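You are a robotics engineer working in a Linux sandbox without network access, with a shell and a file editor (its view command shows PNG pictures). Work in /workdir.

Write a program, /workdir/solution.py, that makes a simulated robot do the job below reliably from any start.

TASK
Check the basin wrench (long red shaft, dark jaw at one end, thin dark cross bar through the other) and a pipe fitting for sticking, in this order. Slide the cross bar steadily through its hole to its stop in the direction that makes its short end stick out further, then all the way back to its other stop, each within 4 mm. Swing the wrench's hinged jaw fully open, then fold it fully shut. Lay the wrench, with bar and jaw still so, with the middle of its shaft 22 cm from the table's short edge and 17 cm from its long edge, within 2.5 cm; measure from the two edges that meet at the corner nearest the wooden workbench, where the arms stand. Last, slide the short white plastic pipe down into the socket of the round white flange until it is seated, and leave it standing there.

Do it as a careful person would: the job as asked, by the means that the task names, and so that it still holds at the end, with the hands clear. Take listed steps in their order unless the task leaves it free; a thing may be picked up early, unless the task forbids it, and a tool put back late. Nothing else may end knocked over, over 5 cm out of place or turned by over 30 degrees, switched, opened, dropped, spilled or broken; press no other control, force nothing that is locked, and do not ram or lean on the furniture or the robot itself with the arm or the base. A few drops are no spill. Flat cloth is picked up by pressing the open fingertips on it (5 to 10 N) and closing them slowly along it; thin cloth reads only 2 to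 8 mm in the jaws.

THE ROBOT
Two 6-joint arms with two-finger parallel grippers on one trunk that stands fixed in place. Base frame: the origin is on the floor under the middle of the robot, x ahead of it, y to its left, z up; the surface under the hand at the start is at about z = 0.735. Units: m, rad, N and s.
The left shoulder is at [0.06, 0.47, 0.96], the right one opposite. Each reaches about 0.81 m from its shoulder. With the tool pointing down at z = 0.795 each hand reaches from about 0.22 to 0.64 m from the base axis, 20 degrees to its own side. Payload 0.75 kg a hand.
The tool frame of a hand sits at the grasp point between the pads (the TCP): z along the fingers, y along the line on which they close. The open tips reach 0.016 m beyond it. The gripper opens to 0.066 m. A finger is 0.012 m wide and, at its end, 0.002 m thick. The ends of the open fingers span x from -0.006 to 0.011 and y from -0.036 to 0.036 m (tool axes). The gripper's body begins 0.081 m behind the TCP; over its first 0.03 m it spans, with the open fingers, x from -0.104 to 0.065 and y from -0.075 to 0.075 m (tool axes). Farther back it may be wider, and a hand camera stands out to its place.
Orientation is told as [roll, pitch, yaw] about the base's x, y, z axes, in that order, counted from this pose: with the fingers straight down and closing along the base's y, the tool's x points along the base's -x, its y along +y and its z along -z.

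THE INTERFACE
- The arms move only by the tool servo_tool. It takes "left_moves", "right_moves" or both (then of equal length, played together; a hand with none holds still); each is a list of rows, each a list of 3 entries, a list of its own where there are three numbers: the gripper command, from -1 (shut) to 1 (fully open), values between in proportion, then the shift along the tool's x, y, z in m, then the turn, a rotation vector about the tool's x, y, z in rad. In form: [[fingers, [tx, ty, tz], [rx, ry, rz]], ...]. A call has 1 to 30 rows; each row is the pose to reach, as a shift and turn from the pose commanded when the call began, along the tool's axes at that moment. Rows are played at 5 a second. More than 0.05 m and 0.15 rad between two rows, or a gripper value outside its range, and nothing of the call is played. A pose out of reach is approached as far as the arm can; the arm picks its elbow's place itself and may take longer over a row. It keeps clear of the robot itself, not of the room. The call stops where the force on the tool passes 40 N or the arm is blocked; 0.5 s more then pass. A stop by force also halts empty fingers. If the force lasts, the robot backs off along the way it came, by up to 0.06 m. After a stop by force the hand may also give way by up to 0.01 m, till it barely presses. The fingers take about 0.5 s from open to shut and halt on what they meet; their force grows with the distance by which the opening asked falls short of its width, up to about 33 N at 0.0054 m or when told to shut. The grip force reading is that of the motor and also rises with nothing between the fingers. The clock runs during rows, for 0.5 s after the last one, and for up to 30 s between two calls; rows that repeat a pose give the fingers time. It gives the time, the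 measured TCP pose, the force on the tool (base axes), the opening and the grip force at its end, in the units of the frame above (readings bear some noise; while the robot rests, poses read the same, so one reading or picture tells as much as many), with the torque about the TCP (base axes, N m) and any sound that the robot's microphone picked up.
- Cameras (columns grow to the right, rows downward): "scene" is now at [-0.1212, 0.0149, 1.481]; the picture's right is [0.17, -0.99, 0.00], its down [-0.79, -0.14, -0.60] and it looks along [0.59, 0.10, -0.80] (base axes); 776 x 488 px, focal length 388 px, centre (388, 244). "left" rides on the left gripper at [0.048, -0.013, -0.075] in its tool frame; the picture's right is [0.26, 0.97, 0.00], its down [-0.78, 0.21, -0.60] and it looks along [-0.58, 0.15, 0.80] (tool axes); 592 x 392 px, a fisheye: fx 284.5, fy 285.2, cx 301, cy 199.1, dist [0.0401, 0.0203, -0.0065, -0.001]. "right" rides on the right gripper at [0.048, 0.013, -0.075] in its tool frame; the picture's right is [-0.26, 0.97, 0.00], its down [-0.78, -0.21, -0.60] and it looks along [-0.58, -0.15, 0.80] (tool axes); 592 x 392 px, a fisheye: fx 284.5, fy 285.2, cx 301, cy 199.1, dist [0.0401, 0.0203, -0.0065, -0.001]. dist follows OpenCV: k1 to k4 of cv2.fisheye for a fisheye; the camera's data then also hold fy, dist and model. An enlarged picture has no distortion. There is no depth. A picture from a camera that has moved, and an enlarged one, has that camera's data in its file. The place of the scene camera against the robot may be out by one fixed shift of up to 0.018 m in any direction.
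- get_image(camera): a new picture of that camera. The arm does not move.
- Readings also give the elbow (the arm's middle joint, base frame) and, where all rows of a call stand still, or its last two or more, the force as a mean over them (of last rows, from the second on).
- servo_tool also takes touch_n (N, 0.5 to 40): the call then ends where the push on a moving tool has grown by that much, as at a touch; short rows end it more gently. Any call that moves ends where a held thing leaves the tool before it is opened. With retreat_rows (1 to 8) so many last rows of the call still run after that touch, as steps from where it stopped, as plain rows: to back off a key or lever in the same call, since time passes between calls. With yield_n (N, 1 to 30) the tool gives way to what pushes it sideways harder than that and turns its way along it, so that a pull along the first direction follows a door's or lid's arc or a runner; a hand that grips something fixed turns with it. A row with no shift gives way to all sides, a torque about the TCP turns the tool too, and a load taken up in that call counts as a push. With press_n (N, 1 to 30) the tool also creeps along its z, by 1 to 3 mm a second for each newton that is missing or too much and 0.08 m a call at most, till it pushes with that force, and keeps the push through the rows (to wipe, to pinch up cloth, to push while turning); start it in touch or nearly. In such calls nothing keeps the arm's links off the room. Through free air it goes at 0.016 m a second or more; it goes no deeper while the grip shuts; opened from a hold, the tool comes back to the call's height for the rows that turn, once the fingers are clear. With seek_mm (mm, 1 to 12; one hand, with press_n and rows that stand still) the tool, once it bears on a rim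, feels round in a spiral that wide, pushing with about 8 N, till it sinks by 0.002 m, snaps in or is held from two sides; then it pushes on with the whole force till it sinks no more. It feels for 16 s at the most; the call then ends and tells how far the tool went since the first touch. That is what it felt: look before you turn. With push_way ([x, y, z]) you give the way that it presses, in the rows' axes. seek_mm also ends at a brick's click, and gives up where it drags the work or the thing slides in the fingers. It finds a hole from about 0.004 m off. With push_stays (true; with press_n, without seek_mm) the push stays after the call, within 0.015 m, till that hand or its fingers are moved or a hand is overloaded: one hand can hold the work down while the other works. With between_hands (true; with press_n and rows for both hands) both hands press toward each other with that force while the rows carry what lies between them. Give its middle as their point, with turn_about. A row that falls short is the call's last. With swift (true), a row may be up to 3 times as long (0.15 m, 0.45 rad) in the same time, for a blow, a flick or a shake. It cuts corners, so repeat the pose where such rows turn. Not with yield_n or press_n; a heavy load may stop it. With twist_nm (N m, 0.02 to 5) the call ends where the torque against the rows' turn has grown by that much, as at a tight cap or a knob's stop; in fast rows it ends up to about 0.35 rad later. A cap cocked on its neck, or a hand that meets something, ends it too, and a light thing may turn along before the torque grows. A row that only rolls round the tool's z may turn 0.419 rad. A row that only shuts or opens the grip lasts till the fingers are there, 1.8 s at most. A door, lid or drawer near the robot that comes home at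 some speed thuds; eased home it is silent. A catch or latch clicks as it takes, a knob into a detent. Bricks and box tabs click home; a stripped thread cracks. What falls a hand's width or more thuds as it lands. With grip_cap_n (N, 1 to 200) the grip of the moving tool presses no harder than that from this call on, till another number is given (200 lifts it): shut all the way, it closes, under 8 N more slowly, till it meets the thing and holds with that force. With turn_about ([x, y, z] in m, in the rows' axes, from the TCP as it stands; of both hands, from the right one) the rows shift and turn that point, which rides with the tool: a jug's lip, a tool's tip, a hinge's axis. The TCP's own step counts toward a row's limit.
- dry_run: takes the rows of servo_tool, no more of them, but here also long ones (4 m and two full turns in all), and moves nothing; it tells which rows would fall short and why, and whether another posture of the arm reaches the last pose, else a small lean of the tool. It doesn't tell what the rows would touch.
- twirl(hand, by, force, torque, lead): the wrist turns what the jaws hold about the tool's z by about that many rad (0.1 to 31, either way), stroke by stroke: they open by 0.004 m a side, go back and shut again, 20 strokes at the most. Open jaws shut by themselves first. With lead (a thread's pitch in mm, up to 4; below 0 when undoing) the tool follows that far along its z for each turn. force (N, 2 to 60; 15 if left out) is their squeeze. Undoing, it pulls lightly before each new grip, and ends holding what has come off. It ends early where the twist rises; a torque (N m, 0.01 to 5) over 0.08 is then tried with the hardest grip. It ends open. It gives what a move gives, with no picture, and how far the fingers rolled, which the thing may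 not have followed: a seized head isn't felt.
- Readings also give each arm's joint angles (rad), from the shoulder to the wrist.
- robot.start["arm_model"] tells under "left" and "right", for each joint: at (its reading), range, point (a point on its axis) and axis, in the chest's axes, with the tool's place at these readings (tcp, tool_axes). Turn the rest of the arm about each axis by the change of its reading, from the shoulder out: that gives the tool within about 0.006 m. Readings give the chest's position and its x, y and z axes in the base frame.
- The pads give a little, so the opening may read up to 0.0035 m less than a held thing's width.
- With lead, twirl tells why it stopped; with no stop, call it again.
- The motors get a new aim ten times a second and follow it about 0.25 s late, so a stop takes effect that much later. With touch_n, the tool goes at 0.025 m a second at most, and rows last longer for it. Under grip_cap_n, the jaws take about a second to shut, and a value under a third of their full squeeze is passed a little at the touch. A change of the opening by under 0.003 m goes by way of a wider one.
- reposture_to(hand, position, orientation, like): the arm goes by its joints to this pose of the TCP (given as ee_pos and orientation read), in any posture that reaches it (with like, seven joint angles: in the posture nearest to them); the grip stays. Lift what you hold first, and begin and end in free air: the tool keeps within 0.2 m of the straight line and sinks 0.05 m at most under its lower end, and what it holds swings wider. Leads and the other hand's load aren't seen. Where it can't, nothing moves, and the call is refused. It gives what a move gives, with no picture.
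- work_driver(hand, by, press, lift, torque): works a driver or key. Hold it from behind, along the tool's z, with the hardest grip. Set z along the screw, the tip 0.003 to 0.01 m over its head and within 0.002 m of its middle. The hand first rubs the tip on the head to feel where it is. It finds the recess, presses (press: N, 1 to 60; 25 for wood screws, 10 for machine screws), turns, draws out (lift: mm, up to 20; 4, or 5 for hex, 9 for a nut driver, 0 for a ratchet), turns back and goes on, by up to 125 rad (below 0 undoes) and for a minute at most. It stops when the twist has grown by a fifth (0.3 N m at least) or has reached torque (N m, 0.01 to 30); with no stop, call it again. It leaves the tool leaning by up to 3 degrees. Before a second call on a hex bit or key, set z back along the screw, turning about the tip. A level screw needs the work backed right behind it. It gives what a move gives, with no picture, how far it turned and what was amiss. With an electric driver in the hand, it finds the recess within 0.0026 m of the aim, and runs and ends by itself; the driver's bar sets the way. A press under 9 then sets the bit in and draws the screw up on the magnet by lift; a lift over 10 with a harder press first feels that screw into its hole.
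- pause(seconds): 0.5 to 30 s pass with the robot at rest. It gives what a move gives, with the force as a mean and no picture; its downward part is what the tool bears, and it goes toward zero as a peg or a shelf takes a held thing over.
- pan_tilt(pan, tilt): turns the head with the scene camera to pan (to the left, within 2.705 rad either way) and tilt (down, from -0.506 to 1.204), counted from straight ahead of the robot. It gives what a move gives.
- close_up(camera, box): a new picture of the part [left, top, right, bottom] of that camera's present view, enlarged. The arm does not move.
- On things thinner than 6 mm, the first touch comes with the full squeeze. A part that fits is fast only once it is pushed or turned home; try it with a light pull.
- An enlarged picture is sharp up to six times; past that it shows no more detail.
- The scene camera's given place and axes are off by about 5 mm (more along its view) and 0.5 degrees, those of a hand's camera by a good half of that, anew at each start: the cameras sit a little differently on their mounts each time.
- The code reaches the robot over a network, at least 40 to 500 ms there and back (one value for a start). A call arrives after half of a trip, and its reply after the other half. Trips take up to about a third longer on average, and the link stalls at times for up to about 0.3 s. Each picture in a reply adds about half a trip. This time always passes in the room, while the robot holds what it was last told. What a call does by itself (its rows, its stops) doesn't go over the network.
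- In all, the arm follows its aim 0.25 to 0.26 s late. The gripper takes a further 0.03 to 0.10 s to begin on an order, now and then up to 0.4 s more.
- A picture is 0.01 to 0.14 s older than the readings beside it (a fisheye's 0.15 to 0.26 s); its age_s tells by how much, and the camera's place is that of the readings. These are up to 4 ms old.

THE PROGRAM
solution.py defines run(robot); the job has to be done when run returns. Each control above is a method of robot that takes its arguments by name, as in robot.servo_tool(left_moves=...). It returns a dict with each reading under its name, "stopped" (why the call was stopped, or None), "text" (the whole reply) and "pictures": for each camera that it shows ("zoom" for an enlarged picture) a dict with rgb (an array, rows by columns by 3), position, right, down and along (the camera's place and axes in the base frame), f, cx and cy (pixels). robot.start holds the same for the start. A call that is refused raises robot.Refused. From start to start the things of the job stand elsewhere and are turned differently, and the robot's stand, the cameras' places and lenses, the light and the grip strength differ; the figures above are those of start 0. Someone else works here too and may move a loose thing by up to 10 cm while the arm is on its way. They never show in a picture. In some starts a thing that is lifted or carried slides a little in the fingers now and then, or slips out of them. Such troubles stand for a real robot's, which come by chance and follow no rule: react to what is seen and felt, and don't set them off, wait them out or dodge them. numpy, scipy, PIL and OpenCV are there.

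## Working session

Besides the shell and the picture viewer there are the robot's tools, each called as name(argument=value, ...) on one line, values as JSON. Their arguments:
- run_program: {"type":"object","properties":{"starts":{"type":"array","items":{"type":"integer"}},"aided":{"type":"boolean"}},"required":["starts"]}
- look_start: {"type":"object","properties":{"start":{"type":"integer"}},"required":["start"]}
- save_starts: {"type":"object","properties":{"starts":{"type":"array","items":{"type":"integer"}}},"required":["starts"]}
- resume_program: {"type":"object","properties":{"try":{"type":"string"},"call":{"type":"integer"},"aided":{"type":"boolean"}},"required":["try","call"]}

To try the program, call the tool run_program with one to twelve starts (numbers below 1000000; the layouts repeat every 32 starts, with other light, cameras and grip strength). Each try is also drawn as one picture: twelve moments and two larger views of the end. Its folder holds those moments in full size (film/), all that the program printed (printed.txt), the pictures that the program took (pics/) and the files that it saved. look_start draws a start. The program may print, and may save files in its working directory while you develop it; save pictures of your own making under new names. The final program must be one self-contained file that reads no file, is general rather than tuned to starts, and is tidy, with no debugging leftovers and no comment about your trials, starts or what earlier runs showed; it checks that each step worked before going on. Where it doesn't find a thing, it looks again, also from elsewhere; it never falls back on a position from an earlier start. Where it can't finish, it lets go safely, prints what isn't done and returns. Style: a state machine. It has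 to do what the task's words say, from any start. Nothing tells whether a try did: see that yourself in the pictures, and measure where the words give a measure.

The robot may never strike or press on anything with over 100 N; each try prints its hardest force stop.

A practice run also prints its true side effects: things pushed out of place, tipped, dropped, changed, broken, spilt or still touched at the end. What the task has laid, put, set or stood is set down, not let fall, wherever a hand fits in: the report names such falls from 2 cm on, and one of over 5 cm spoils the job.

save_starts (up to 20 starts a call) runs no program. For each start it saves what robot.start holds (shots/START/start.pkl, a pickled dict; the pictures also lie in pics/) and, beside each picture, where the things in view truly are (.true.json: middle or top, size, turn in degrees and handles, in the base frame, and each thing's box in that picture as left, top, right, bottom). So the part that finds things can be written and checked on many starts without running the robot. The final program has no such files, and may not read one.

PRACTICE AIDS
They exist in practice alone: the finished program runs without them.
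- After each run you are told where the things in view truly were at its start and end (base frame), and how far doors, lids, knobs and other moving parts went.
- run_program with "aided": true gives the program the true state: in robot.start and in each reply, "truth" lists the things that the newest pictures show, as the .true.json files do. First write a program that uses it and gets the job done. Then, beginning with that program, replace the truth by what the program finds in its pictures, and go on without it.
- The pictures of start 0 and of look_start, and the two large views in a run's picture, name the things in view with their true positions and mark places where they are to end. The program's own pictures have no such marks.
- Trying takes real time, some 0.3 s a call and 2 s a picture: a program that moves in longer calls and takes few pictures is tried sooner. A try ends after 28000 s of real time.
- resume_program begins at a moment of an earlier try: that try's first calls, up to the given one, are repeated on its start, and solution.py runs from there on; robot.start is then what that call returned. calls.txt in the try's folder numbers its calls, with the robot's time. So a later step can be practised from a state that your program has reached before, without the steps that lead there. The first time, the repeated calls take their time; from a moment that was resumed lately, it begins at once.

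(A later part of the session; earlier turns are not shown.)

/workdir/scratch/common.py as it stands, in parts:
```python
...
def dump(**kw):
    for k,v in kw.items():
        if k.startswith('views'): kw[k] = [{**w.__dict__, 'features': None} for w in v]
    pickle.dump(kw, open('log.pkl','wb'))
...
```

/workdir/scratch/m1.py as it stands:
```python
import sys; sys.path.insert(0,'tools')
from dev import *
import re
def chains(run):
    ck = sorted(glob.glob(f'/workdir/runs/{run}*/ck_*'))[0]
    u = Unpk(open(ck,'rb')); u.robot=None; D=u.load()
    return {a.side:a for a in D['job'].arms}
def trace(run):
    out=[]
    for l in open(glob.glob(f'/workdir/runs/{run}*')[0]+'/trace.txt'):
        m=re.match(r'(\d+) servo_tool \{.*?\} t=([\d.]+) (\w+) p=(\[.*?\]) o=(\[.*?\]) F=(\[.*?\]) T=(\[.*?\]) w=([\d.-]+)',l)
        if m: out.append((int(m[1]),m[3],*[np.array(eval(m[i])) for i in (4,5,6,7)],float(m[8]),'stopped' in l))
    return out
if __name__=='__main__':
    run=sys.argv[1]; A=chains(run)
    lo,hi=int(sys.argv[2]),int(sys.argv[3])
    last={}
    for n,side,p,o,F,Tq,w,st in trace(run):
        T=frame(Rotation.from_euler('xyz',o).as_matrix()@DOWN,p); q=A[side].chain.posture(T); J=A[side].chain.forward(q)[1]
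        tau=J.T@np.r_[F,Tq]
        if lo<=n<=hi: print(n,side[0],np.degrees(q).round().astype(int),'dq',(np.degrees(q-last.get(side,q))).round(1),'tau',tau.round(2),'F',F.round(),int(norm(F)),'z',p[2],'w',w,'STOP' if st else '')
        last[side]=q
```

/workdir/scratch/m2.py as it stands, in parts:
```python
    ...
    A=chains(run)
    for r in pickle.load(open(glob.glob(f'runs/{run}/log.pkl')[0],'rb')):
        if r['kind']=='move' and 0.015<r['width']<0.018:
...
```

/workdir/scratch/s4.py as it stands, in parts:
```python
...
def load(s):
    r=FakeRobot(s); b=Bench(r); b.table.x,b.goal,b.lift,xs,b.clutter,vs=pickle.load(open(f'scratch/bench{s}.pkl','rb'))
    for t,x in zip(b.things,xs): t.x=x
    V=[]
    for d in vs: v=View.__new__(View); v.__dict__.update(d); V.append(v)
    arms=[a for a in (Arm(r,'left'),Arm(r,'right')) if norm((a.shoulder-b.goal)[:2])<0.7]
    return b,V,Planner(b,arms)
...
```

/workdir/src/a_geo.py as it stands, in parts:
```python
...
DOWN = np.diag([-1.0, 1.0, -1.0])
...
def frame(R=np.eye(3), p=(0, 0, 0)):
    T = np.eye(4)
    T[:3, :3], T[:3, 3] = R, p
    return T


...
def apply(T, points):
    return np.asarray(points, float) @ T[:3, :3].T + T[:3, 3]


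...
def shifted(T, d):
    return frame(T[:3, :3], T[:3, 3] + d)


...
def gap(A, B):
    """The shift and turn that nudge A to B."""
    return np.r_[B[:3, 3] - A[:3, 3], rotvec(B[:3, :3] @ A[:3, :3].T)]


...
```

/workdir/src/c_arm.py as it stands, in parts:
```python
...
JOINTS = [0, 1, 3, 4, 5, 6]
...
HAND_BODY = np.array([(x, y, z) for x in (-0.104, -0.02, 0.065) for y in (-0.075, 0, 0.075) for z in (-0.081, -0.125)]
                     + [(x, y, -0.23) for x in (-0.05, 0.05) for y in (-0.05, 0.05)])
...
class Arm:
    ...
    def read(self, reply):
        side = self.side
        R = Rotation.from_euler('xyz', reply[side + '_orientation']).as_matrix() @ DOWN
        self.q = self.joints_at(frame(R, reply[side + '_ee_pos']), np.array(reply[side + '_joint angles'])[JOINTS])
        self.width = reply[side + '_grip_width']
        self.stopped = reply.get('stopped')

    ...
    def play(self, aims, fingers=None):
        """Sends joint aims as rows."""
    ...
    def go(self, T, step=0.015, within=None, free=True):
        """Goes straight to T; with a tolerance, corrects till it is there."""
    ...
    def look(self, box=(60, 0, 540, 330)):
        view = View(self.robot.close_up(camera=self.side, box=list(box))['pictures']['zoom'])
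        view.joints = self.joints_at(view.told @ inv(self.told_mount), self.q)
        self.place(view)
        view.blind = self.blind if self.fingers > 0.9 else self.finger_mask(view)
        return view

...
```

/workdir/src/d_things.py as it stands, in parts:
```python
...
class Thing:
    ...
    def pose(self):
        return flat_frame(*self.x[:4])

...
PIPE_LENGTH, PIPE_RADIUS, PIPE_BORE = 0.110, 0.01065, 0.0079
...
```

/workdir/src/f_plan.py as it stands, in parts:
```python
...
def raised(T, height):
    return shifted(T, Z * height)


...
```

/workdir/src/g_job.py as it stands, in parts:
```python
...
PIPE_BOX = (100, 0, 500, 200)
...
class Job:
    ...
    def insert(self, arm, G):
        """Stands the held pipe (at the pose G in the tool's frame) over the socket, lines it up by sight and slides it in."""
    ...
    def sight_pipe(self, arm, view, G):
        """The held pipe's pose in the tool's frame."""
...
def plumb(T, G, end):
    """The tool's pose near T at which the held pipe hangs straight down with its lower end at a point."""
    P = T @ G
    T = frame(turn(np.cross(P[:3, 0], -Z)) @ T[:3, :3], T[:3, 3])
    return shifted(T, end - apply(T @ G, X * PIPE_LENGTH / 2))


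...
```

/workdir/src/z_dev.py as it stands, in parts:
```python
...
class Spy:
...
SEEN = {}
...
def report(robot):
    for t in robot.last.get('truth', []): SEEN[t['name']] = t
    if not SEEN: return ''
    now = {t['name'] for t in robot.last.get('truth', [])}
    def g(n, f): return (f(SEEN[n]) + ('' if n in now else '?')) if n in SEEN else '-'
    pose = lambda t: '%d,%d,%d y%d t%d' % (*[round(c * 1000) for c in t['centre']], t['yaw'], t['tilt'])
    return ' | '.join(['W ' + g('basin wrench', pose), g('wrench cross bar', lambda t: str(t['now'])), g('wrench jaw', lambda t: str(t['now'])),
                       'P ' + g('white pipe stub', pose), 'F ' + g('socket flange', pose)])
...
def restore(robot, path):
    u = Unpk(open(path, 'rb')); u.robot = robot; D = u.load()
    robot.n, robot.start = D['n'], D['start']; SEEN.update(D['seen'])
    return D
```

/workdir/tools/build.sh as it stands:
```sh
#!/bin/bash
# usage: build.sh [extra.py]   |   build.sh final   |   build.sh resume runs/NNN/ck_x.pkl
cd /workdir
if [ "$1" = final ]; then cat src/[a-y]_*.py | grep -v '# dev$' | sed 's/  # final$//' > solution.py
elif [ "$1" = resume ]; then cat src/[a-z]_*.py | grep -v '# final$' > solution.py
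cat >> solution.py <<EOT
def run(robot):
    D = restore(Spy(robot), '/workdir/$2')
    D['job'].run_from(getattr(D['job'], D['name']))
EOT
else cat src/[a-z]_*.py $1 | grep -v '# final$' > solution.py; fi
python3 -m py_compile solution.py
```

View /workdir/scratch/o.png

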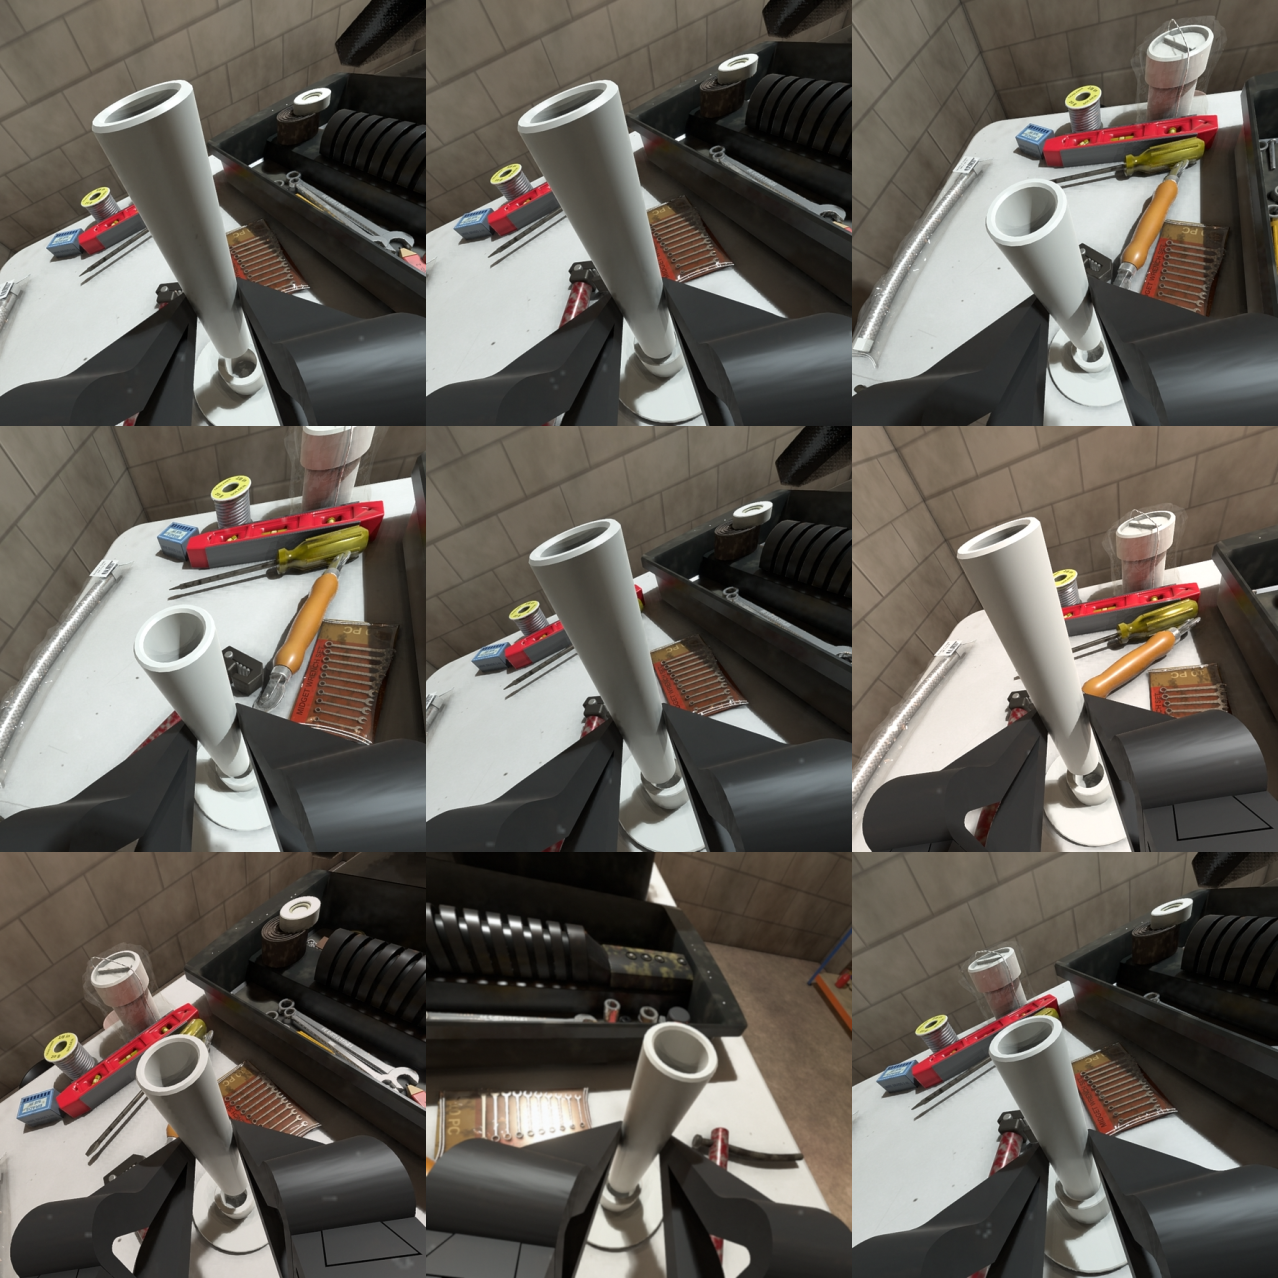

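```bash
cd /workdir; cat > scratch/e2.tmpl <<'EOF'
def run(robot):
    D = restore(Spy(robot), 'CK')
    job, arm, G = D['job'], D['arm'], D['G']; R = job.robot; s = arm.side
    T = arm.pose
    print('START', report(R))
    r = R.servo_tool(**{s + '_moves': [[-1, [0, 0, 0], [0, 0, 0]]] * 10}, press_n=10, seek_mm=4, push_way=(T[:3, :3].T @ -Z).tolist())
    arm.read(r)
    print([l for l in r['text'].split('\n') if not l.startswith(('left', 'right', 'chest', 'head'))], r[s + '_force'])
    print('END', (gap(T, arm.pose) * 1000).round(1), report(R))
EOF
sed "s#CK#/workdir/runs/022_start9/ck_260_descent.pkl#" scratch/e2.tmpl > scratch/e2.py; tools/build.sh scratch/e2.py
```

```text
(no output)
```

resume_program(try="022_start9", call=260, aided=true)

```text
start 9: the program ran to its end; ended at 545 s after 1 calls; force stops 0; side effects: emery strip tipped; emery strip was pushed out of place; spline roller was pushed out of place; pvc stub is still touched; picture: runs/024_start9/film.png
truly, at the start (base frame, m): wrench cross bar middle [0.279, 0.003, 0.744], slid to 0.008 (shut 0.0, open 0.03); wrench jaw middle [0.498, 0.17, 0.746], turned to 0.2 degrees (shut 0.0, open 60.0); basin wrench middle [0.39, 0.075, 0.745], turned 46.0 degrees; white pipe stub middle [0.387, -0.086, 0.746], turned -31.0 degrees; socket flange middle [0.495, -0.028, 0.751], turned 36.0 degrees; bagged supply tube middle [0.379, 0.251, 0.745], turned 43.0 degrees; brad box middle [0.604, 0.317, 0.746], turned 108.0 degrees; solder spool middle [0.681, 0.29, 0.756], turned 5.0 degrees; large roller wheel middle [0.537, 0.104, 0.747], turned to 0.7 degrees (shut 0.0, open 360.0); rubber eraser block middle [0.552, -0.177, 0.747], turned 35.0 degrees; torpedo level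 middle [0.683, 0.198, 0.747], turned 136.0 degrees; square key middle [0.58, -0.175, 0.742], turned -56.0 degrees; rubber stopper middle [0.574, -0.202, 0.746], turned 45.0 degrees; spline roller middle [0.625, 0.099, 0.747], turned -3.0 degrees; carpenter pencil middle [0.604, -0.139, 0.741], turned 27.0 degrees; brass slug middle [0.6, -0.157, 0.741], turned 45.0 degrees
truly, at the end (base frame, m): wrench cross bar middle [0.279, 0.038, 0.744], slid to 0.0018 (shut 0.0, open 0.03); wrench jaw middle [0.554, 0.065, 0.746], turned to -0.0 degrees (shut 0.0, open 60.0); basin wrench middle [0.413, 0.038, 0.745], turned 16.0 degrees; white pipe stub middle [0.494, -0.029, 0.796], turned 27.0 degrees; socket flange middle [0.493, -0.029, 0.751], turned 37.0 degrees; large roller wheel middle [0.549, 0.021, 0.749], turned to -34.7 degrees (shut 0.0, open 360.0); midget wrench pouch middle [0.622, 0.004, 0.738], turned 38.0 degrees; carpenter pencil middle [0.607, -0.142, 0.741], turned 28.0 degrees; spline roller middle [0.626, 0.064, 0.748], turned 29.0 degrees; square key middle [0.583, -0.178, 0.742], turned -55.0 degrees; rubber washer middle [0.626, -0.158, 0.74], turned 46.0 degrees; large socket middle [0.64, -0.146, 0.748], turned 46.0 degrees; steel coupler middle [0.608, -0.18, 0.744], turned 46.0 degrees; rubber stopper middle [0.578, -0.206, 0.746], turned 46.0 degrees; thin wrench middle [0.698, -0.054, 0.745], turned 42.0 degrees; medium wrench middle [0.71, -0.06, 0.742], turned 46.0 degrees
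truly, parts that move: wrench cross bar slides from 0 (shut) to 30 (open) mm: 8 at the start, -0 to 28.7 on the way, 1.8 at the end; wrench jaw turns from 0 (shut) to 60 (open) degrees: 0.2 at the start, 0 to 60 on the way, -0 at the end; large roller wheel turns from 0 (shut) to 360 (open) degrees: 0.7 at the start, -34.7 to 0.7 on the way, -34.7 at the end
START W 413,38,745 y16 t0 | 0.0018 | -0.0 | P 494,-28,824 y20 t89 | F 495,-28,751 y36 t0
['t: 544.7', 'the right tool went since the first touch: [-0.0011, -0.0027, -0.0246]', 'stopped in row 10 (right hand): it sank and bears again, or is held from two sides; the commanded pose is now the measured one'] [0.6, 0.4, -1.0]
END [  1.4  -1.3 -27.6 -46.9  85.2   5.5] W 413,38,745 y16 t0 | 0.0018 | -0.0 | P 494,-29,796 y27 t89 | F 493,-29,751 y37 t0
```

```bash
cd /workdir; cat > scratch/e3.py <<'EOF'
def run(robot):
    global log
    D = restore(Spy(robot), '/workdir/runs/022_start9/ck_260_descent.pkl')
    job, arm, G = D['job'], D['arm'], D['G']; R = job.robot; s = arm.side
    log = lambda *a: None
    c = lambda n: np.array(SEEN[n]['centre'])
    T0 = arm.pose
    for r_, a, seek in [(2, 0, 4), (2, 90, 4), (2, 180, 4), (2, 270, 4), (3.5, 45, 5), (3.5, 135, 5), (3.5, 225, 5), (3.5, 315, 5), (5, 45, 7), (5, 225, 7)]:
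        want = r_ / 1000 * np.array([np.cos(np.radians(a)), np.sin(np.radians(a)), 0])
        for k in range(3):
            view = arm.look(PIPE_BOX)
            try: G = job.sight_pipe(arm, view, G)
            except Trouble as t: print(t)
            T = plumb(arm.pose, G, apply(arm.pose @ G, X * PIPE_LENGTH / 2))
            d = c('socket flange') + want - c('white pipe stub'); d[2] = 0.826 - c('white pipe stub')[2]
            T = shifted(T, arm.pose[:3, 3] - T[:3, 3] + d)
            arm.go(T, 0.005, within=0.0005)
        arm.look(PIPE_BOX); T = arm.pose; F0 = c('socket flange')
        print('TRIAL', r_, a, 'true off', ((c('white pipe stub') - F0) * 1000).round(), 'tilt', SEEN['white pipe stub']['tilt'], end=' ')
        t0 = R.last['t']
        r = R.servo_tool(**{s + '_moves': [[-1, [0, 0, 0], [0, 0, 0]]] * 10}, press_n=8, seek_mm=seek, push_way=(T[:3, :3].T @ -Z).tolist())
        arm.read(r); arm.aim = arm.q.copy(); arm.look(PIPE_BOX)
        print('->', (gap(T, arm.pose) * 1000).round(), 'Pz', c('white pipe stub')[2], 'tilt', SEEN['white pipe stub']['tilt'], 'F moved', ((c('socket flange') - F0) * 1000).round(), round(r['t'] - t0), 's', r['stopped'].split(':')[1][:50])
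        arm.go(raised(arm.pose, 0.836 - c('white pipe stub')[2]), 0.004)
EOF
tools/build.sh scratch/e3.py
```

```text
(no output)
```

resume_program(try="022_start9", call=260, aided=true)

```text
start 9: the program crashed; ended at 558 s after 19 calls; force stops 0; side effects: emery strip tipped; emery strip was pushed out of place; spline roller was pushed out of place; pvc stub is still touched; picture: runs/025_start9/film.png
truly, at the start (base frame, m): wrench cross bar middle [0.279, 0.003, 0.744], slid to 0.008 (shut 0.0, open 0.03); wrench jaw middle [0.498, 0.17, 0.746], turned to 0.2 degrees (shut 0.0, open 60.0); basin wrench middle [0.39, 0.075, 0.745], turned 46.0 degrees; white pipe stub middle [0.387, -0.086, 0.746], turned -31.0 degrees; socket flange middle [0.495, -0.028, 0.751], turned 36.0 degrees; bagged supply tube middle [0.379, 0.251, 0.745], turned 43.0 degrees; brad box middle [0.604, 0.317, 0.746], turned 108.0 degrees; solder spool middle [0.681, 0.29, 0.756], turned 5.0 degrees; large roller wheel middle [0.537, 0.104, 0.747], turned to 0.7 degrees (shut 0.0, open 360.0); rubber eraser block middle [0.552, -0.177, 0.747], turned 35.0 degrees; torpedo level middle [0.683, 0.198, 0.747], turned 136.0 degrees; square key middle [0.58, -0.175, 0.742], turned -56.0 degrees; rubber stopper middle [0.574, -0.202, 0.746], turned 45.0 degrees; spline roller middle [0.625, 0.099, 0.747], turned -3.0 degrees; carpenter pencil middle [0.604, -0.139, 0.741], turned 27.0 degrees; brass slug middle [0.6, -0.157, 0.741], turned 45.0 degrees
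truly, at the end (base frame, m): wrench cross bar middle [0.279, 0.038, 0.744], slid to 0.0018 (shut 0.0, open 0.03); wrench jaw middle [0.554, 0.065, 0.746], turned to -0.0 degrees (shut 0.0, open 60.0); basin wrench middle [0.413, 0.038, 0.745], turned 16.0 degrees; white pipe stub middle [0.498, -0.027, 0.826], turned -2.0 degrees; socket flange middle [0.495, -0.028, 0.751], turned 36.0 degrees; large roller wheel middle [0.549, 0.021, 0.749], turned to -34.7 degrees (shut 0.0, open 360.0); midget wrench pouch middle [0.622, 0.004, 0.738], turned 38.0 degrees; rubber eraser block middle [0.556, -0.181, 0.747], turned 36.0 degrees; carpenter pencil middle [0.607, -0.142, 0.741], turned 28.0 degrees; spline roller middle [0.626, 0.064, 0.748], turned 29.0 degrees; square key middle [0.583, -0.178, 0.742], turned -55.0 degrees; brass slug middle [0.604, -0.16, 0.741], turned 46.0 degrees; large socket middle [0.64, -0.146, 0.748], turned 46.0 degrees; rubber washer middle [0.626, -0.158, 0.74], turned 46.0 degrees; steel coupler middle [0.608, -0.18, 0.744], turned 46.0 degrees; rubber stopper middle [0.578, -0.206, 0.746], turned 46.0 degrees
truly, parts that move: wrench cross bar slides from 0 (shut) to 30 (open) mm: 8 at the start, 1.8 to 8 on the way, 1.8 at the end; wrench jaw turns from 0 (shut) to 60 (open) degrees: 0.2 at the start, -0 to 0.2 on the way, -0 at the end; large roller wheel turns from 0 (shut) to 360 (open) degrees: 0.7 at the start, -34.7 to 0.7 on the way, -34.7 at the end
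TRIAL 2 0 true off [ 3.  1. 75.] tilt 89 Traceback (most recent call last):
  File "<frozen runpy>", line 203, in _run_module_as_main
  File "<frozen runpy>", line 88, in _run_code
  File "solution.py", line 1771, in run
    t0 = R.last['t']
         ~~~~~~^^^^^
KeyError: 't'
```

```bash
cd /workdir; sed -i "s/t0 = R.last\['t'\]/t0 = R.pause(seconds=0.5)['t']/" scratch/e3.py; tools/build.sh scratch/e3.py
```

```text
(no output)
```

resume_program(try="022_start9", call=260, aided=true)

```text
start 9: the program crashed; ended at 577 s after 22 calls; force stops 0; side effects: emery strip tipped; emery strip was pushed out of place; spline roller was pushed out of place; pvc stub is still touched; picture: runs/026_start9/film.png
truly, at the start (base frame, m): wrench cross bar middle [0.279, 0.003, 0.744], slid to 0.008 (shut 0.0, open 0.03); wrench jaw middle [0.498, 0.17, 0.746], turned to 0.2 degrees (shut 0.0, open 60.0); basin wrench middle [0.39, 0.075, 0.745], turned 46.0 degrees; white pipe stub middle [0.387, -0.086, 0.746], turned -31.0 degrees; socket flange middle [0.495, -0.028, 0.751], turned 36.0 degrees; bagged supply tube middle [0.379, 0.251, 0.745], turned 43.0 degrees; brad box middle [0.604, 0.317, 0.746], turned 108.0 degrees; solder spool middle [0.681, 0.29, 0.756], turned 5.0 degrees; large roller wheel middle [0.537, 0.104, 0.747], turned to 0.7 degrees (shut 0.0, open 360.0); rubber eraser block middle [0.552, -0.177, 0.747], turned 35.0 degrees; torpedo level middle [0.683, 0.198, 0.747], turned 136.0 degrees; square key middle [0.58, -0.175, 0.742], turned -56.0 degrees; rubber stopper middle [0.574, -0.202, 0.746], turned 45.0 degrees; spline roller middle [0.625, 0.099, 0.747], turned -3.0 degrees; carpenter pencil middle [0.604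, -0.139, 0.741], turned 27.0 degrees; brass slug middle [0.6, -0.157, 0.741], turned 45.0 degrees
truly, at the end (base frame, m): wrench cross bar middle [0.279, 0.038, 0.744], slid to 0.0018 (shut 0.0, open 0.03); wrench jaw middle [0.554, 0.065, 0.746], turned to -0.0 degrees (shut 0.0, open 60.0); basin wrench middle [0.413, 0.038, 0.745], turned 16.0 degrees; white pipe stub middle [0.504, -0.033, 0.824], turned -117.0 degrees; socket flange middle [0.496, -0.026, 0.751], turned 38.0 degrees; large roller wheel middle [0.549, 0.021, 0.749], turned to -34.7 degrees (shut 0.0, open 360.0); midget wrench pouch middle [0.622, 0.004, 0.738], turned 38.0 degrees; rubber eraser block middle [0.556, -0.181, 0.747], turned 36.0 degrees; carpenter pencil middle [0.607, -0.142, 0.741], turned 28.0 degrees; square key middle [0.583, -0.178, 0.742], turned -55.0 degrees; spline roller middle [0.626, 0.064, 0.748], turned 29.0 degrees; brass slug middle [0.604, -0.16, 0.741], turned 46.0 degrees; large socket middle [0.64, -0.146, 0.748], turned 46.0 degrees; rubber washer middle [0.626, -0.158, 0.74], turned 46.0 degrees; steel coupler middle [0.608, -0.18, 0.744], turned 46.0 degrees; rubber stopper middle [0.578, -0.206, 0.746], turned 46.0 degrees
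truly, parts that move: wrench cross bar slides from 0 (shut) to 30 (open) mm: 8 at the start, 1.8 to 8 on the way, 1.8 at the end; wrench jaw turns from 0 (shut) to 60 (open) degrees: 0.2 at the start, -0 to 0.2 on the way, -0 at the end; large roller wheel turns from 0 (shut) to 360 (open) degrees: 0.7 at the start, -34.7 to 0.7 on the way, -34.7 at the end
TRIAL 2 0 true off [ 2.  0. 74.] tilt 89 Traceback (most recent call last):
  File "<frozen runpy>", line 203, in _run_module_as_main
  File "<frozen runpy>", line 88, in _run_code
  File "solution.py", line 1774, in run
    print('->', (gap(T, arm.pose) * 1000).round(), 'Pz', c('white pipe stub')[2], 'tilt', SEEN['white pipe stub']['tilt'], 'F moved', ((c('socket flange') - F0) * 1000).round(), round(r['t'] - t0), 's', r['stopped'].split(':')[1][:50])
                                                                                                                                                                                                           ^^^^^^^^^^^^^^^^^^
AttributeError: 'NoneType' object has no attribute 'split'
```

```bash
cd /workdir; tail -4 runs/026_start9/trace.txt | cut -c1-500
```

```text
279 close_up {'camera': 'right', 'box': [100, 0, 500, 200]} t=None 1.06 times; it has an f, cx and cy of its own
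280 pause {'seconds': 0.5} t=559.6 right p=[0.4925, -0.0261, 0.8216] o=[0.183, 1.253, -2.456] F=[5.4, 7.2, -9.9] T=[0.03, -0.02, 0.05] w=0.0202 g=28.7 
281 servo_tool {'press_n': 8, 'seek_mm': 4, 'push_way': [-0.9377452777893108, 0.0024445094259028318, 0.34731515710880817]} t=576.9 right p=[0.4983, -0.0293, 0.8206] o=[0.089, 1.342, -2.496] F=[9.9, 10.1, 13.4] T=[-0.74, 1.37, -0.1] w=0.02 g=28.9 the right tool went since the first touch: [0.0027, -0.0085, 0.0015]
282 close_up {'camera': 'right', 'box': [100, 0, 500, 200]} t=None 1.06 times; it has an f, cx and cy of its own
```

```bash
cd /workdir; cat > scratch/m3.py <<'EOF'
import sys; sys.path.insert(0,'tools'); sys.path.insert(0,'scratch')
from m1 import *
rows=[]
runs=sys.argv[1:]
for run in runs:
    last={}
    for r in pickle.load(open(glob.glob(f'runs/{run}/log.pkl')[0],'rb')):
        if r['kind']!='move': continue
        s=r['side']; p=last.get(s); last[s]=r
        if p is None or not r['free'] or not p['free'] or 0.005<r['width']<0.0185 or 0.025<r['width']<0.028: continue
        d=r['path'][-1]-r['q0']
        if np.abs(d).max()>0.12: continue
        for j in range(6):
            mono=np.all(np.diff(np.r_[r['q0'][j],r['path'][:,j]])*np.sign(d[j])>-0.0005)
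            if not mono: continue
            rows.append((j,p['way'][j],r['way'][j],d[j],r['q'][j]-r['path'][-1][j],r['q0'][j]-p['q'][j],runs.index(run),s=='left'))
R=np.array(rows)
for j in range(6):
    for name,m in (('same+',(R[:,1]==1)&(R[:,2]==1)),('same-',(R[:,1]==-1)&(R[:,2]==-1)),('rev to +',(R[:,1]==-1)&(R[:,2]==1)),('rev to -',(R[:,1]==1)&(R[:,2]==-1)),('still',R[:,2]==0)):
        for lab,mm in (('small',np.abs(R[:,3])<0.006),('big',np.abs(R[:,3])>=0.006)):
            e=R[m&mm&(R[:,0]==j),4]*1000
            if len(e)>3: print('q%d %-9s %-5s n=%3d mean %5.1f sd %4.1f'%(j+1,name,lab,len(e),e.mean(),e.std()),end=' | ')
        print()
EOF
python3 scratch/m3.py 022_start0 022_start9 022_start25
```

```text
q1 same+     small n= 43 mean   0.4 sd  1.5 | q1 same+     big   n= 13 mean  -0.7 sd  1.4 | 
q1 same-     small n= 25 mean  -0.2 sd  1.3 | 
q1 rev to +  small n= 19 mean  -0.3 sd  1.6 | 
q1 rev to -  small n= 24 mean   0.2 sd  1.7 | q1 rev to -  big   n=  6 mean   1.4 sd  1.5 | 
q1 still     small n=150 mean   0.1 sd  1.2 | 
q2 same+     small n= 11 mean   1.5 sd  2.3 | q2 same+     big   n=135 mean   0.3 sd  3.1 | 
q2 same-     small n= 11 mean  -0.6 sd  1.0 | 
q2 rev to +  small n= 18 mean   1.0 sd  2.6 | q2 rev to +  big   n=  9 mean   2.4 sd  4.4 | 
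q2 rev to -  small n= 34 mean   0.0 sd  2.4 | q2 rev to -  big   n=  8 mean  -0.6 sd  3.9 | 
q2 still     small n= 61 mean   0.2 sd  1.6 | 
q3 same+     small n= 29 mean   0.6 sd  4.3 | q3 same+     big   n=  7 mean   1.2 sd  3.8 | 
q3 same-     small n= 19 mean  -2.4 sd  3.7 | q3 same-     big   n= 17 mean  -1.6 sd  5.2 | 
q3 rev to +  small n= 54 mean   2.4 sd  3.5 | q3 rev to +  big   n= 58 mean   4.7 sd  5.3 | 
q3 rev to -  small n= 46 mean  -3.3 sd  3.4 | q3 rev to -  big   n= 31 mean  -6.5 sd  4.5 | 
q3 still     small n= 37 mean   0.7 sd  3.5 | 
q4 same+     small n= 29 mean   1.0 sd  5.0 | q4 same+     big   n= 46 mean   2.7 sd  8.2 | 
q4 same-     small n= 25 mean  -2.2 sd  7.6 | q4 same-     big   n= 30 mean  -1.3 sd  6.8 | 
q4 rev to +  small n= 36 mean   3.8 sd  5.5 | q4 rev to +  big   n= 42 mean   7.3 sd  9.4 | 
q4 rev to -  small n= 30 mean  -3.4 sd  7.9 | q4 rev to -  big   n= 49 mean  -8.3 sd  8.9 | 
q4 still     small n= 25 mean   0.7 sd  6.7 | 
q5 same+     small n= 22 mean   2.4 sd  3.8 | q5 same+     big   n=  8 mean   0.8 sd  4.0 | 
q5 same-     small n= 18 mean  -3.0 sd  3.3 | q5 same-     big   n=118 mean   0.4 sd  5.7 | 
q5 rev to +  small n= 30 mean   1.8 sd  3.4 | q5 rev to +  big   n= 29 mean   5.0 sd  5.2 | 
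q5 rev to -  small n= 30 mean  -2.3 sd  4.2 | q5 rev to -  big   n= 36 mean  -4.9 sd  5.2 | 
q5 still     small n= 21 mean  -0.2 sd  4.7 | 
q6 same+     small n= 26 mean   0.7 sd  4.7 | q6 same+     big   n= 40 mean   0.3 sd  6.2 | 
q6 same-     small n= 25 mean  -2.3 sd  5.4 | q6 same-     big   n= 47 mean  -1.4 sd  9.1 | 
q6 rev to +  small n= 27 mean   3.7 sd  7.2 | q6 rev to +  big   n= 47 mean   6.3 sd  7.9 | 
q6 rev to -  small n= 22 mean  -3.6 sd  6.5 | q6 rev to -  big   n= 48 mean  -5.3 sd  8.1 | 
q6 still     small n= 28 mean   1.7 sd  5.7 | 
```

```bash
cd /workdir; cat > scratch/e4.py <<'EOF'
def run(robot):
    D = restore(Spy(robot), '/workdir/runs/022_start9/ck_260_descent.pkl')
    job, arm, G = D['job'], D['arm'], D['G']; R = job.robot; s = arm.side
    arm.go(raised(arm.pose, 0.03), 0.005)
    out = []
    for j, step in ((0, 0.002), (1, 0.007), (2, 0.004), (3, 0.003), (4, 0.003), (5, 0.003)):
        a0, q0 = arm.aim.copy(), arm.q.copy()
        for k in [1, 2, 3, 4, 5, 6, 7, 6, 5, 4, 3, 2, 1, 0, -1, -2, -1, 0, 1, 2, 3, 4]:
            a = a0.copy(); a[j] += k * step * (1 if j != 1 else 1)
            arm.play([a, a])
            out.append((j, k * step, arm.q - q0, np.array(R.last[s + '_joint angles'])[JOINTS], R.last[s + '_force'], R.last[s + '_ft_torque']))
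    pickle.dump(out, open('hyst.pkl', 'wb'))
EOF
tools/build.sh scratch/e4.py
```

```text
(no output)
```

resume_program(try="022_start9", call=260)

```text
start 9: the program ran to its end; ended at 691 s after 133 calls; force stops 0; side effects: emery strip tipped; emery strip was pushed out of place; spline roller was pushed out of place; pvc stub is still touched; picture: runs/027_start9/film.png
truly, at the start (base frame, m): wrench cross bar middle [0.279, 0.003, 0.744], slid to 0.008 (shut 0.0, open 0.03); wrench jaw middle [0.498, 0.17, 0.746], turned to 0.2 degrees (shut 0.0, open 60.0); basin wrench middle [0.39, 0.075, 0.745], turned 46.0 degrees; white pipe stub middle [0.387, -0.086, 0.746], turned -31.0 degrees; socket flange middle [0.495, -0.028, 0.751], turned 36.0 degrees; bagged supply tube middle [0.379, 0.251, 0.745], turned 43.0 degrees; brad box middle [0.604, 0.317, 0.746], turned 108.0 degrees; solder spool middle [0.681, 0.29, 0.756], turned 5.0 degrees; large roller wheel middle [0.537, 0.104, 0.747], turned to 0.7 degrees (shut 0.0, open 360.0); rubber eraser block middle [0.552, -0.177, 0.747], turned 35.0 degrees; torpedo level middle [0.683, 0.198, 0.747], turned 136.0 degrees; square key middle [0.58, -0.175, 0.742], turned -56.0 degrees; rubber stopper middle [0.574, -0.202, 0.746], turned 45.0 degrees; spline roller middle [0.625, 0.099, 0.747], turned -3.0 degrees; carpenter pencil middle [0.604, -0.139, 0.741], turned 27.0 degrees; brass slug middle [0.6, -0.157, 0.741], turned 45.0 degrees
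truly, at the end (base frame, m): wrench cross bar middle [0.279, 0.038, 0.744], slid to 0.0018 (shut 0.0, open 0.03); wrench jaw middle [0.554, 0.065, 0.746], turned to -0.0 degrees (shut 0.0, open 60.0); basin wrench middle [0.413, 0.038, 0.745], turned 16.0 degrees; white pipe stub middle [0.488, -0.034, 0.848], turned 20.0 degrees; socket flange middle [0.495, -0.028, 0.751], turned 36.0 degrees; large roller wheel middle [0.549, 0.021, 0.749], turned to -34.7 degrees (shut 0.0, open 360.0); midget wrench pouch middle [0.622, 0.004, 0.738], turned 38.0 degrees; rubber eraser block middle [0.556, -0.181, 0.747], turned 36.0 degrees; carpenter pencil middle [0.607, -0.142, 0.741], turned 28.0 degrees; square key middle [0.583, -0.178, 0.742], turned -55.0 degrees; dark nut middle [0.591, -0.169, 0.741], turned 46.0 degrees; brass slug middle [0.604, -0.16, 0.741], turned 46.0 degrees; spline roller middle [0.626, 0.064, 0.748], turned 29.0 degrees; amber screwdriver middle [0.64, -0.077, 0.751], turned -134.0 degrees; steel coupler middle [0.608, -0.18, 0.744], turned 46.0 degrees; large socket middle [0.64, -0.146, 0.748], turned 46.0 degrees
truly, parts that move: wrench cross bar slides from 0 (shut) to 30 (open) mm: 8 at the start, 1.8 to 8 on the way, 1.8 at the end; wrench jaw turns from 0 (shut) to 60 (open) degrees: 0.2 at the start, -0 to 0.2 on the way, -0 at the end; large roller wheel turns from 0 (shut) to 360 (open) degrees: 0.7 at the start, -34.7 to 0.7 on the way, -34.7 at the end
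```

```bash
cd /workdir; python3 - <<'EOF'
import pickle,numpy as np
np.set_printoptions(suppress=True,linewidth=220)
o=pickle.load(open('runs/027_start9/hyst.pkl','rb'))
for j in range(6):
    r=[x for x in o if x[0]==j]
    print('joint',j+1)
    print(' aim ',' '.join('%5.0f'%(x[1]*1000) for x in r))
    print(' q   ',' '.join('%5.1f'%(x[2][j]*1000) for x in r))
    q=np.array([x[2] for x in r])*1000
    print(' others range',np.ptp(q,axis=0).round(1))
    if j in (1,2): print(' Fz  ',' '.join('%5.1f'%(x[4][2]) for x in r)); print(' Fy  ',' '.join('%5.1f'%(x[4][1]) for x in r))
EOF
```

```text
joint 1
 aim      2     4     6     8    10    12    14    12    10     8     6     4     2     0    -2    -4    -2     0     2     4     6     8
 q      0.0   2.3   6.1   7.8   9.3   9.9  13.2  13.2  12.5  12.3   9.2   9.5   6.6   3.5   2.1   0.0  -0.3   0.0   0.4   4.0   4.2   7.3
 others range [13.5 11.6  3.6 19.9 11.5 18.1]
joint 2
 aim      7    14    21    28    35    42    49    42    35    28    21    14     7     0    -7   -14    -7     0     7    14    21    28
 q     -0.6  -1.2  -1.6  -1.7   3.9   8.2  15.1  15.0  15.5  15.5  15.8  14.7  14.6  12.8   5.8  -1.4  -2.3  -2.4  -2.4  -2.9  -3.7  -3.6
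 others range [ 1.5 19.5  6.7 16.5  7.4 17.3]
 Fz    -3.8  -2.7   2.4   2.6   5.8   4.8   4.3   6.0   0.4  -0.7  -3.2  -4.6  -5.2  -9.5  -9.2 -10.8  -4.8  -5.0  -2.1  -0.8   0.4   3.1
 Fy     0.7   1.6  -0.1  -2.2  -2.3  -3.2  -4.1  -5.9  -4.9  -0.2   1.6   0.6  -0.7   0.3   5.9   2.4  -0.2   3.8   4.7   6.8   0.8   0.1
joint 3
 aim      4     8    12    16    20    24    28    24    20    16    12     8     4     0    -4    -8    -4     0     4     8    12    16
 q      1.9   5.2   6.9  14.4  17.8  21.0  26.0  26.1  26.3  25.1  23.1  20.2  14.1  12.9  10.4   7.2   8.2   5.6   6.0   6.2  11.5  13.0
 others range [ 1.9  6.1 24.4 24.3  7.4 24.7]
 Fz     4.3   1.9   2.5   3.4   1.9   3.4   2.2   3.8   3.9   4.9   2.2   5.0   4.4   1.9   4.5   1.6   2.3   3.0   1.7   4.2  -0.2   2.8
 Fy     3.1   2.7   2.6   4.7   3.3   4.1   3.4  -2.7  -4.9  -9.6  -9.8  -8.1 -10.6  -9.8  -8.5  -8.9  -3.6   0.7  -1.8  -0.3   4.8   3.0
joint 4
 aim      3     6     9    12    15    18    21    18    15    12     9     6     3     0    -3    -6    -3     0     3     6     9    12
 q      0.2  21.7  21.5  20.9  15.9  22.7  30.6  21.4  23.1  22.6  15.6  12.8  12.2   4.6   4.1   3.6   5.8   4.5   4.1  13.9  14.0  21.1
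 others range [ 2.   2.7  4.2 30.4  6.9 13.4]
joint 5
 aim      3     6     9    12    15    18    21    18    15    12     9     6     3     0    -3    -6    -3     0     3     6     9    12
 q     -0.0   6.2  13.2  13.9  13.5  24.4  22.7  23.2  23.0  19.8  19.5  11.2  11.2  11.3   3.7   3.2   3.6   1.2   8.5   8.3   8.2  11.1
 others range [ 1.7  2.   4.4 17.7 24.4 15.2]
joint 6
 aim      3     6     9    12    15    18    21    18    15    12     9     6     3     0    -3    -6    -3     0     3     6     9    12
 q      1.8  15.2  15.2  15.2  25.0  25.2  22.3  22.5  22.5  23.5  26.1   7.5   7.2  10.9  11.1  11.3   8.1   8.1   8.4  10.9  19.3  24.5
 others range [ 2.3  1.5  3.3 20.4  6.8 24.3]
```

```bash
cd /workdir; cat > scratch/m4.py <<'EOF'
import sys; sys.path.insert(0,'tools'); sys.path.insert(0,'scratch')
from m1 import *
for run,ns in (('022_start9',(262,354,401)),('022_start0',(430,)),('022_start25',(388,))):
    for n,side,p,o,F,Tq,w,st in trace(run):
        if n in ns:
            T=frame(Rotation.from_euler('xyz',o).as_matrix()@DOWN,p); print(run,n,'stopped' if st else 'seated','lowest body corner',apply(T,HAND_BODY)[:,2].min().round(4))
seqs=[]
for run in sys.argv[1:]:
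    cur=[]
    for r in pickle.load(open(glob.glob(f'runs/{run}/log.pkl')[0],'rb')):
        if r['kind']!='move': continue
        big=np.abs(r['path'][-1]-r['q0']).max()>0.15
        ok=r['free'] and not (0.005<r['width']<0.0185 or 0.025<r['width']<0.028)
        if big or not ok or (cur and cur[-1]['side']!=r['side']):
            if len(cur)>2: seqs.append(cur)
            cur=[]
        if ok: cur.append(r)
print(len(seqs),sum(map(len,seqs)))
# play model: q follows the aim with half-width h; offset estimate is updated with gain g
for j in range(6):
    res={}
    for h in (0,0.001,0.002,0.003,0.004,0.005,0.006,0.008,0.016,0.018,0.02,0.022):
        for g in (0.2,0.4,0.6,0.8,1.0):
            E=[]
            for s in seqs:
                a=s[0]['aims'][-1][j]; m=a-h*s[0]['way'][j]; off=s[0]['q'][j]-m
                for k,r in enumerate(s[1:]):
                    for d in np.diff(np.r_[r['aim0'][j],r['aims'][:,j]]):
                        a+=d; m=np.clip(m,a-h,a+h)
                    e=r['q'][j]-m-off; E.append(e); off+=max(g,1/(k+2))*e
            res[h,g]=np.sqrt(np.mean(np.square(E)))*1000
    b=sorted(res,key=res.get)[:3]
    print('q%d'%(j+1),[(k,round(res[k],2)) for k in b],'g=1:',min((round(res[k],2),k[0]) for k in res if k[1]==1.0))
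EOF
python3 scratch/m4.py 022_start0 022_start9 022_start25
```

```text
022_start9 262 stopped lowest body corner 0.7274
022_start9 354 stopped lowest body corner 0.7289
022_start9 401 seated lowest body corner 0.7322
022_start0 430 seated lowest body corner 0.7431
022_start25 388 seated lowest body corner 0.7552
54 372
q1 [((0.003, 0.6), np.float64(1.42)), ((0.003, 0.4), np.float64(1.42)), ((0.003, 0.8), np.float64(1.44))] g=1: (np.float64(1.49), 0.002)
q2 [((0.022, 0.6), np.float64(2.85)), ((0.022, 0.8), np.float64(2.86)), ((0.022, 0.4), np.float64(2.91))] g=1: (np.float64(2.95), 0.022)
q3 [((0.006, 0.6), np.float64(4.3)), ((0.006, 0.8), np.float64(4.34)), ((0.006, 0.4), np.float64(4.38))] g=1: (np.float64(4.49), 0.006)
q4 [((0.001, 0.2), np.float64(6.69)), ((0.002, 0.2), np.float64(6.7)), ((0.001, 0.4), np.float64(6.72))] g=1: (np.float64(7.91), 0)
q5 [((0.003, 0.2), np.float64(4.4)), ((0.003, 0.4), np.float64(4.46)), ((0.004, 0.2), np.float64(4.47))] g=1: (np.float64(5.18), 0.003)
q6 [((0.001, 0.2), np.float64(6.26)), ((0.002, 0.2), np.float64(6.29)), ((0.001, 0.4), np.float64(6.29))] g=1: (np.float64(7.28), 0)
```

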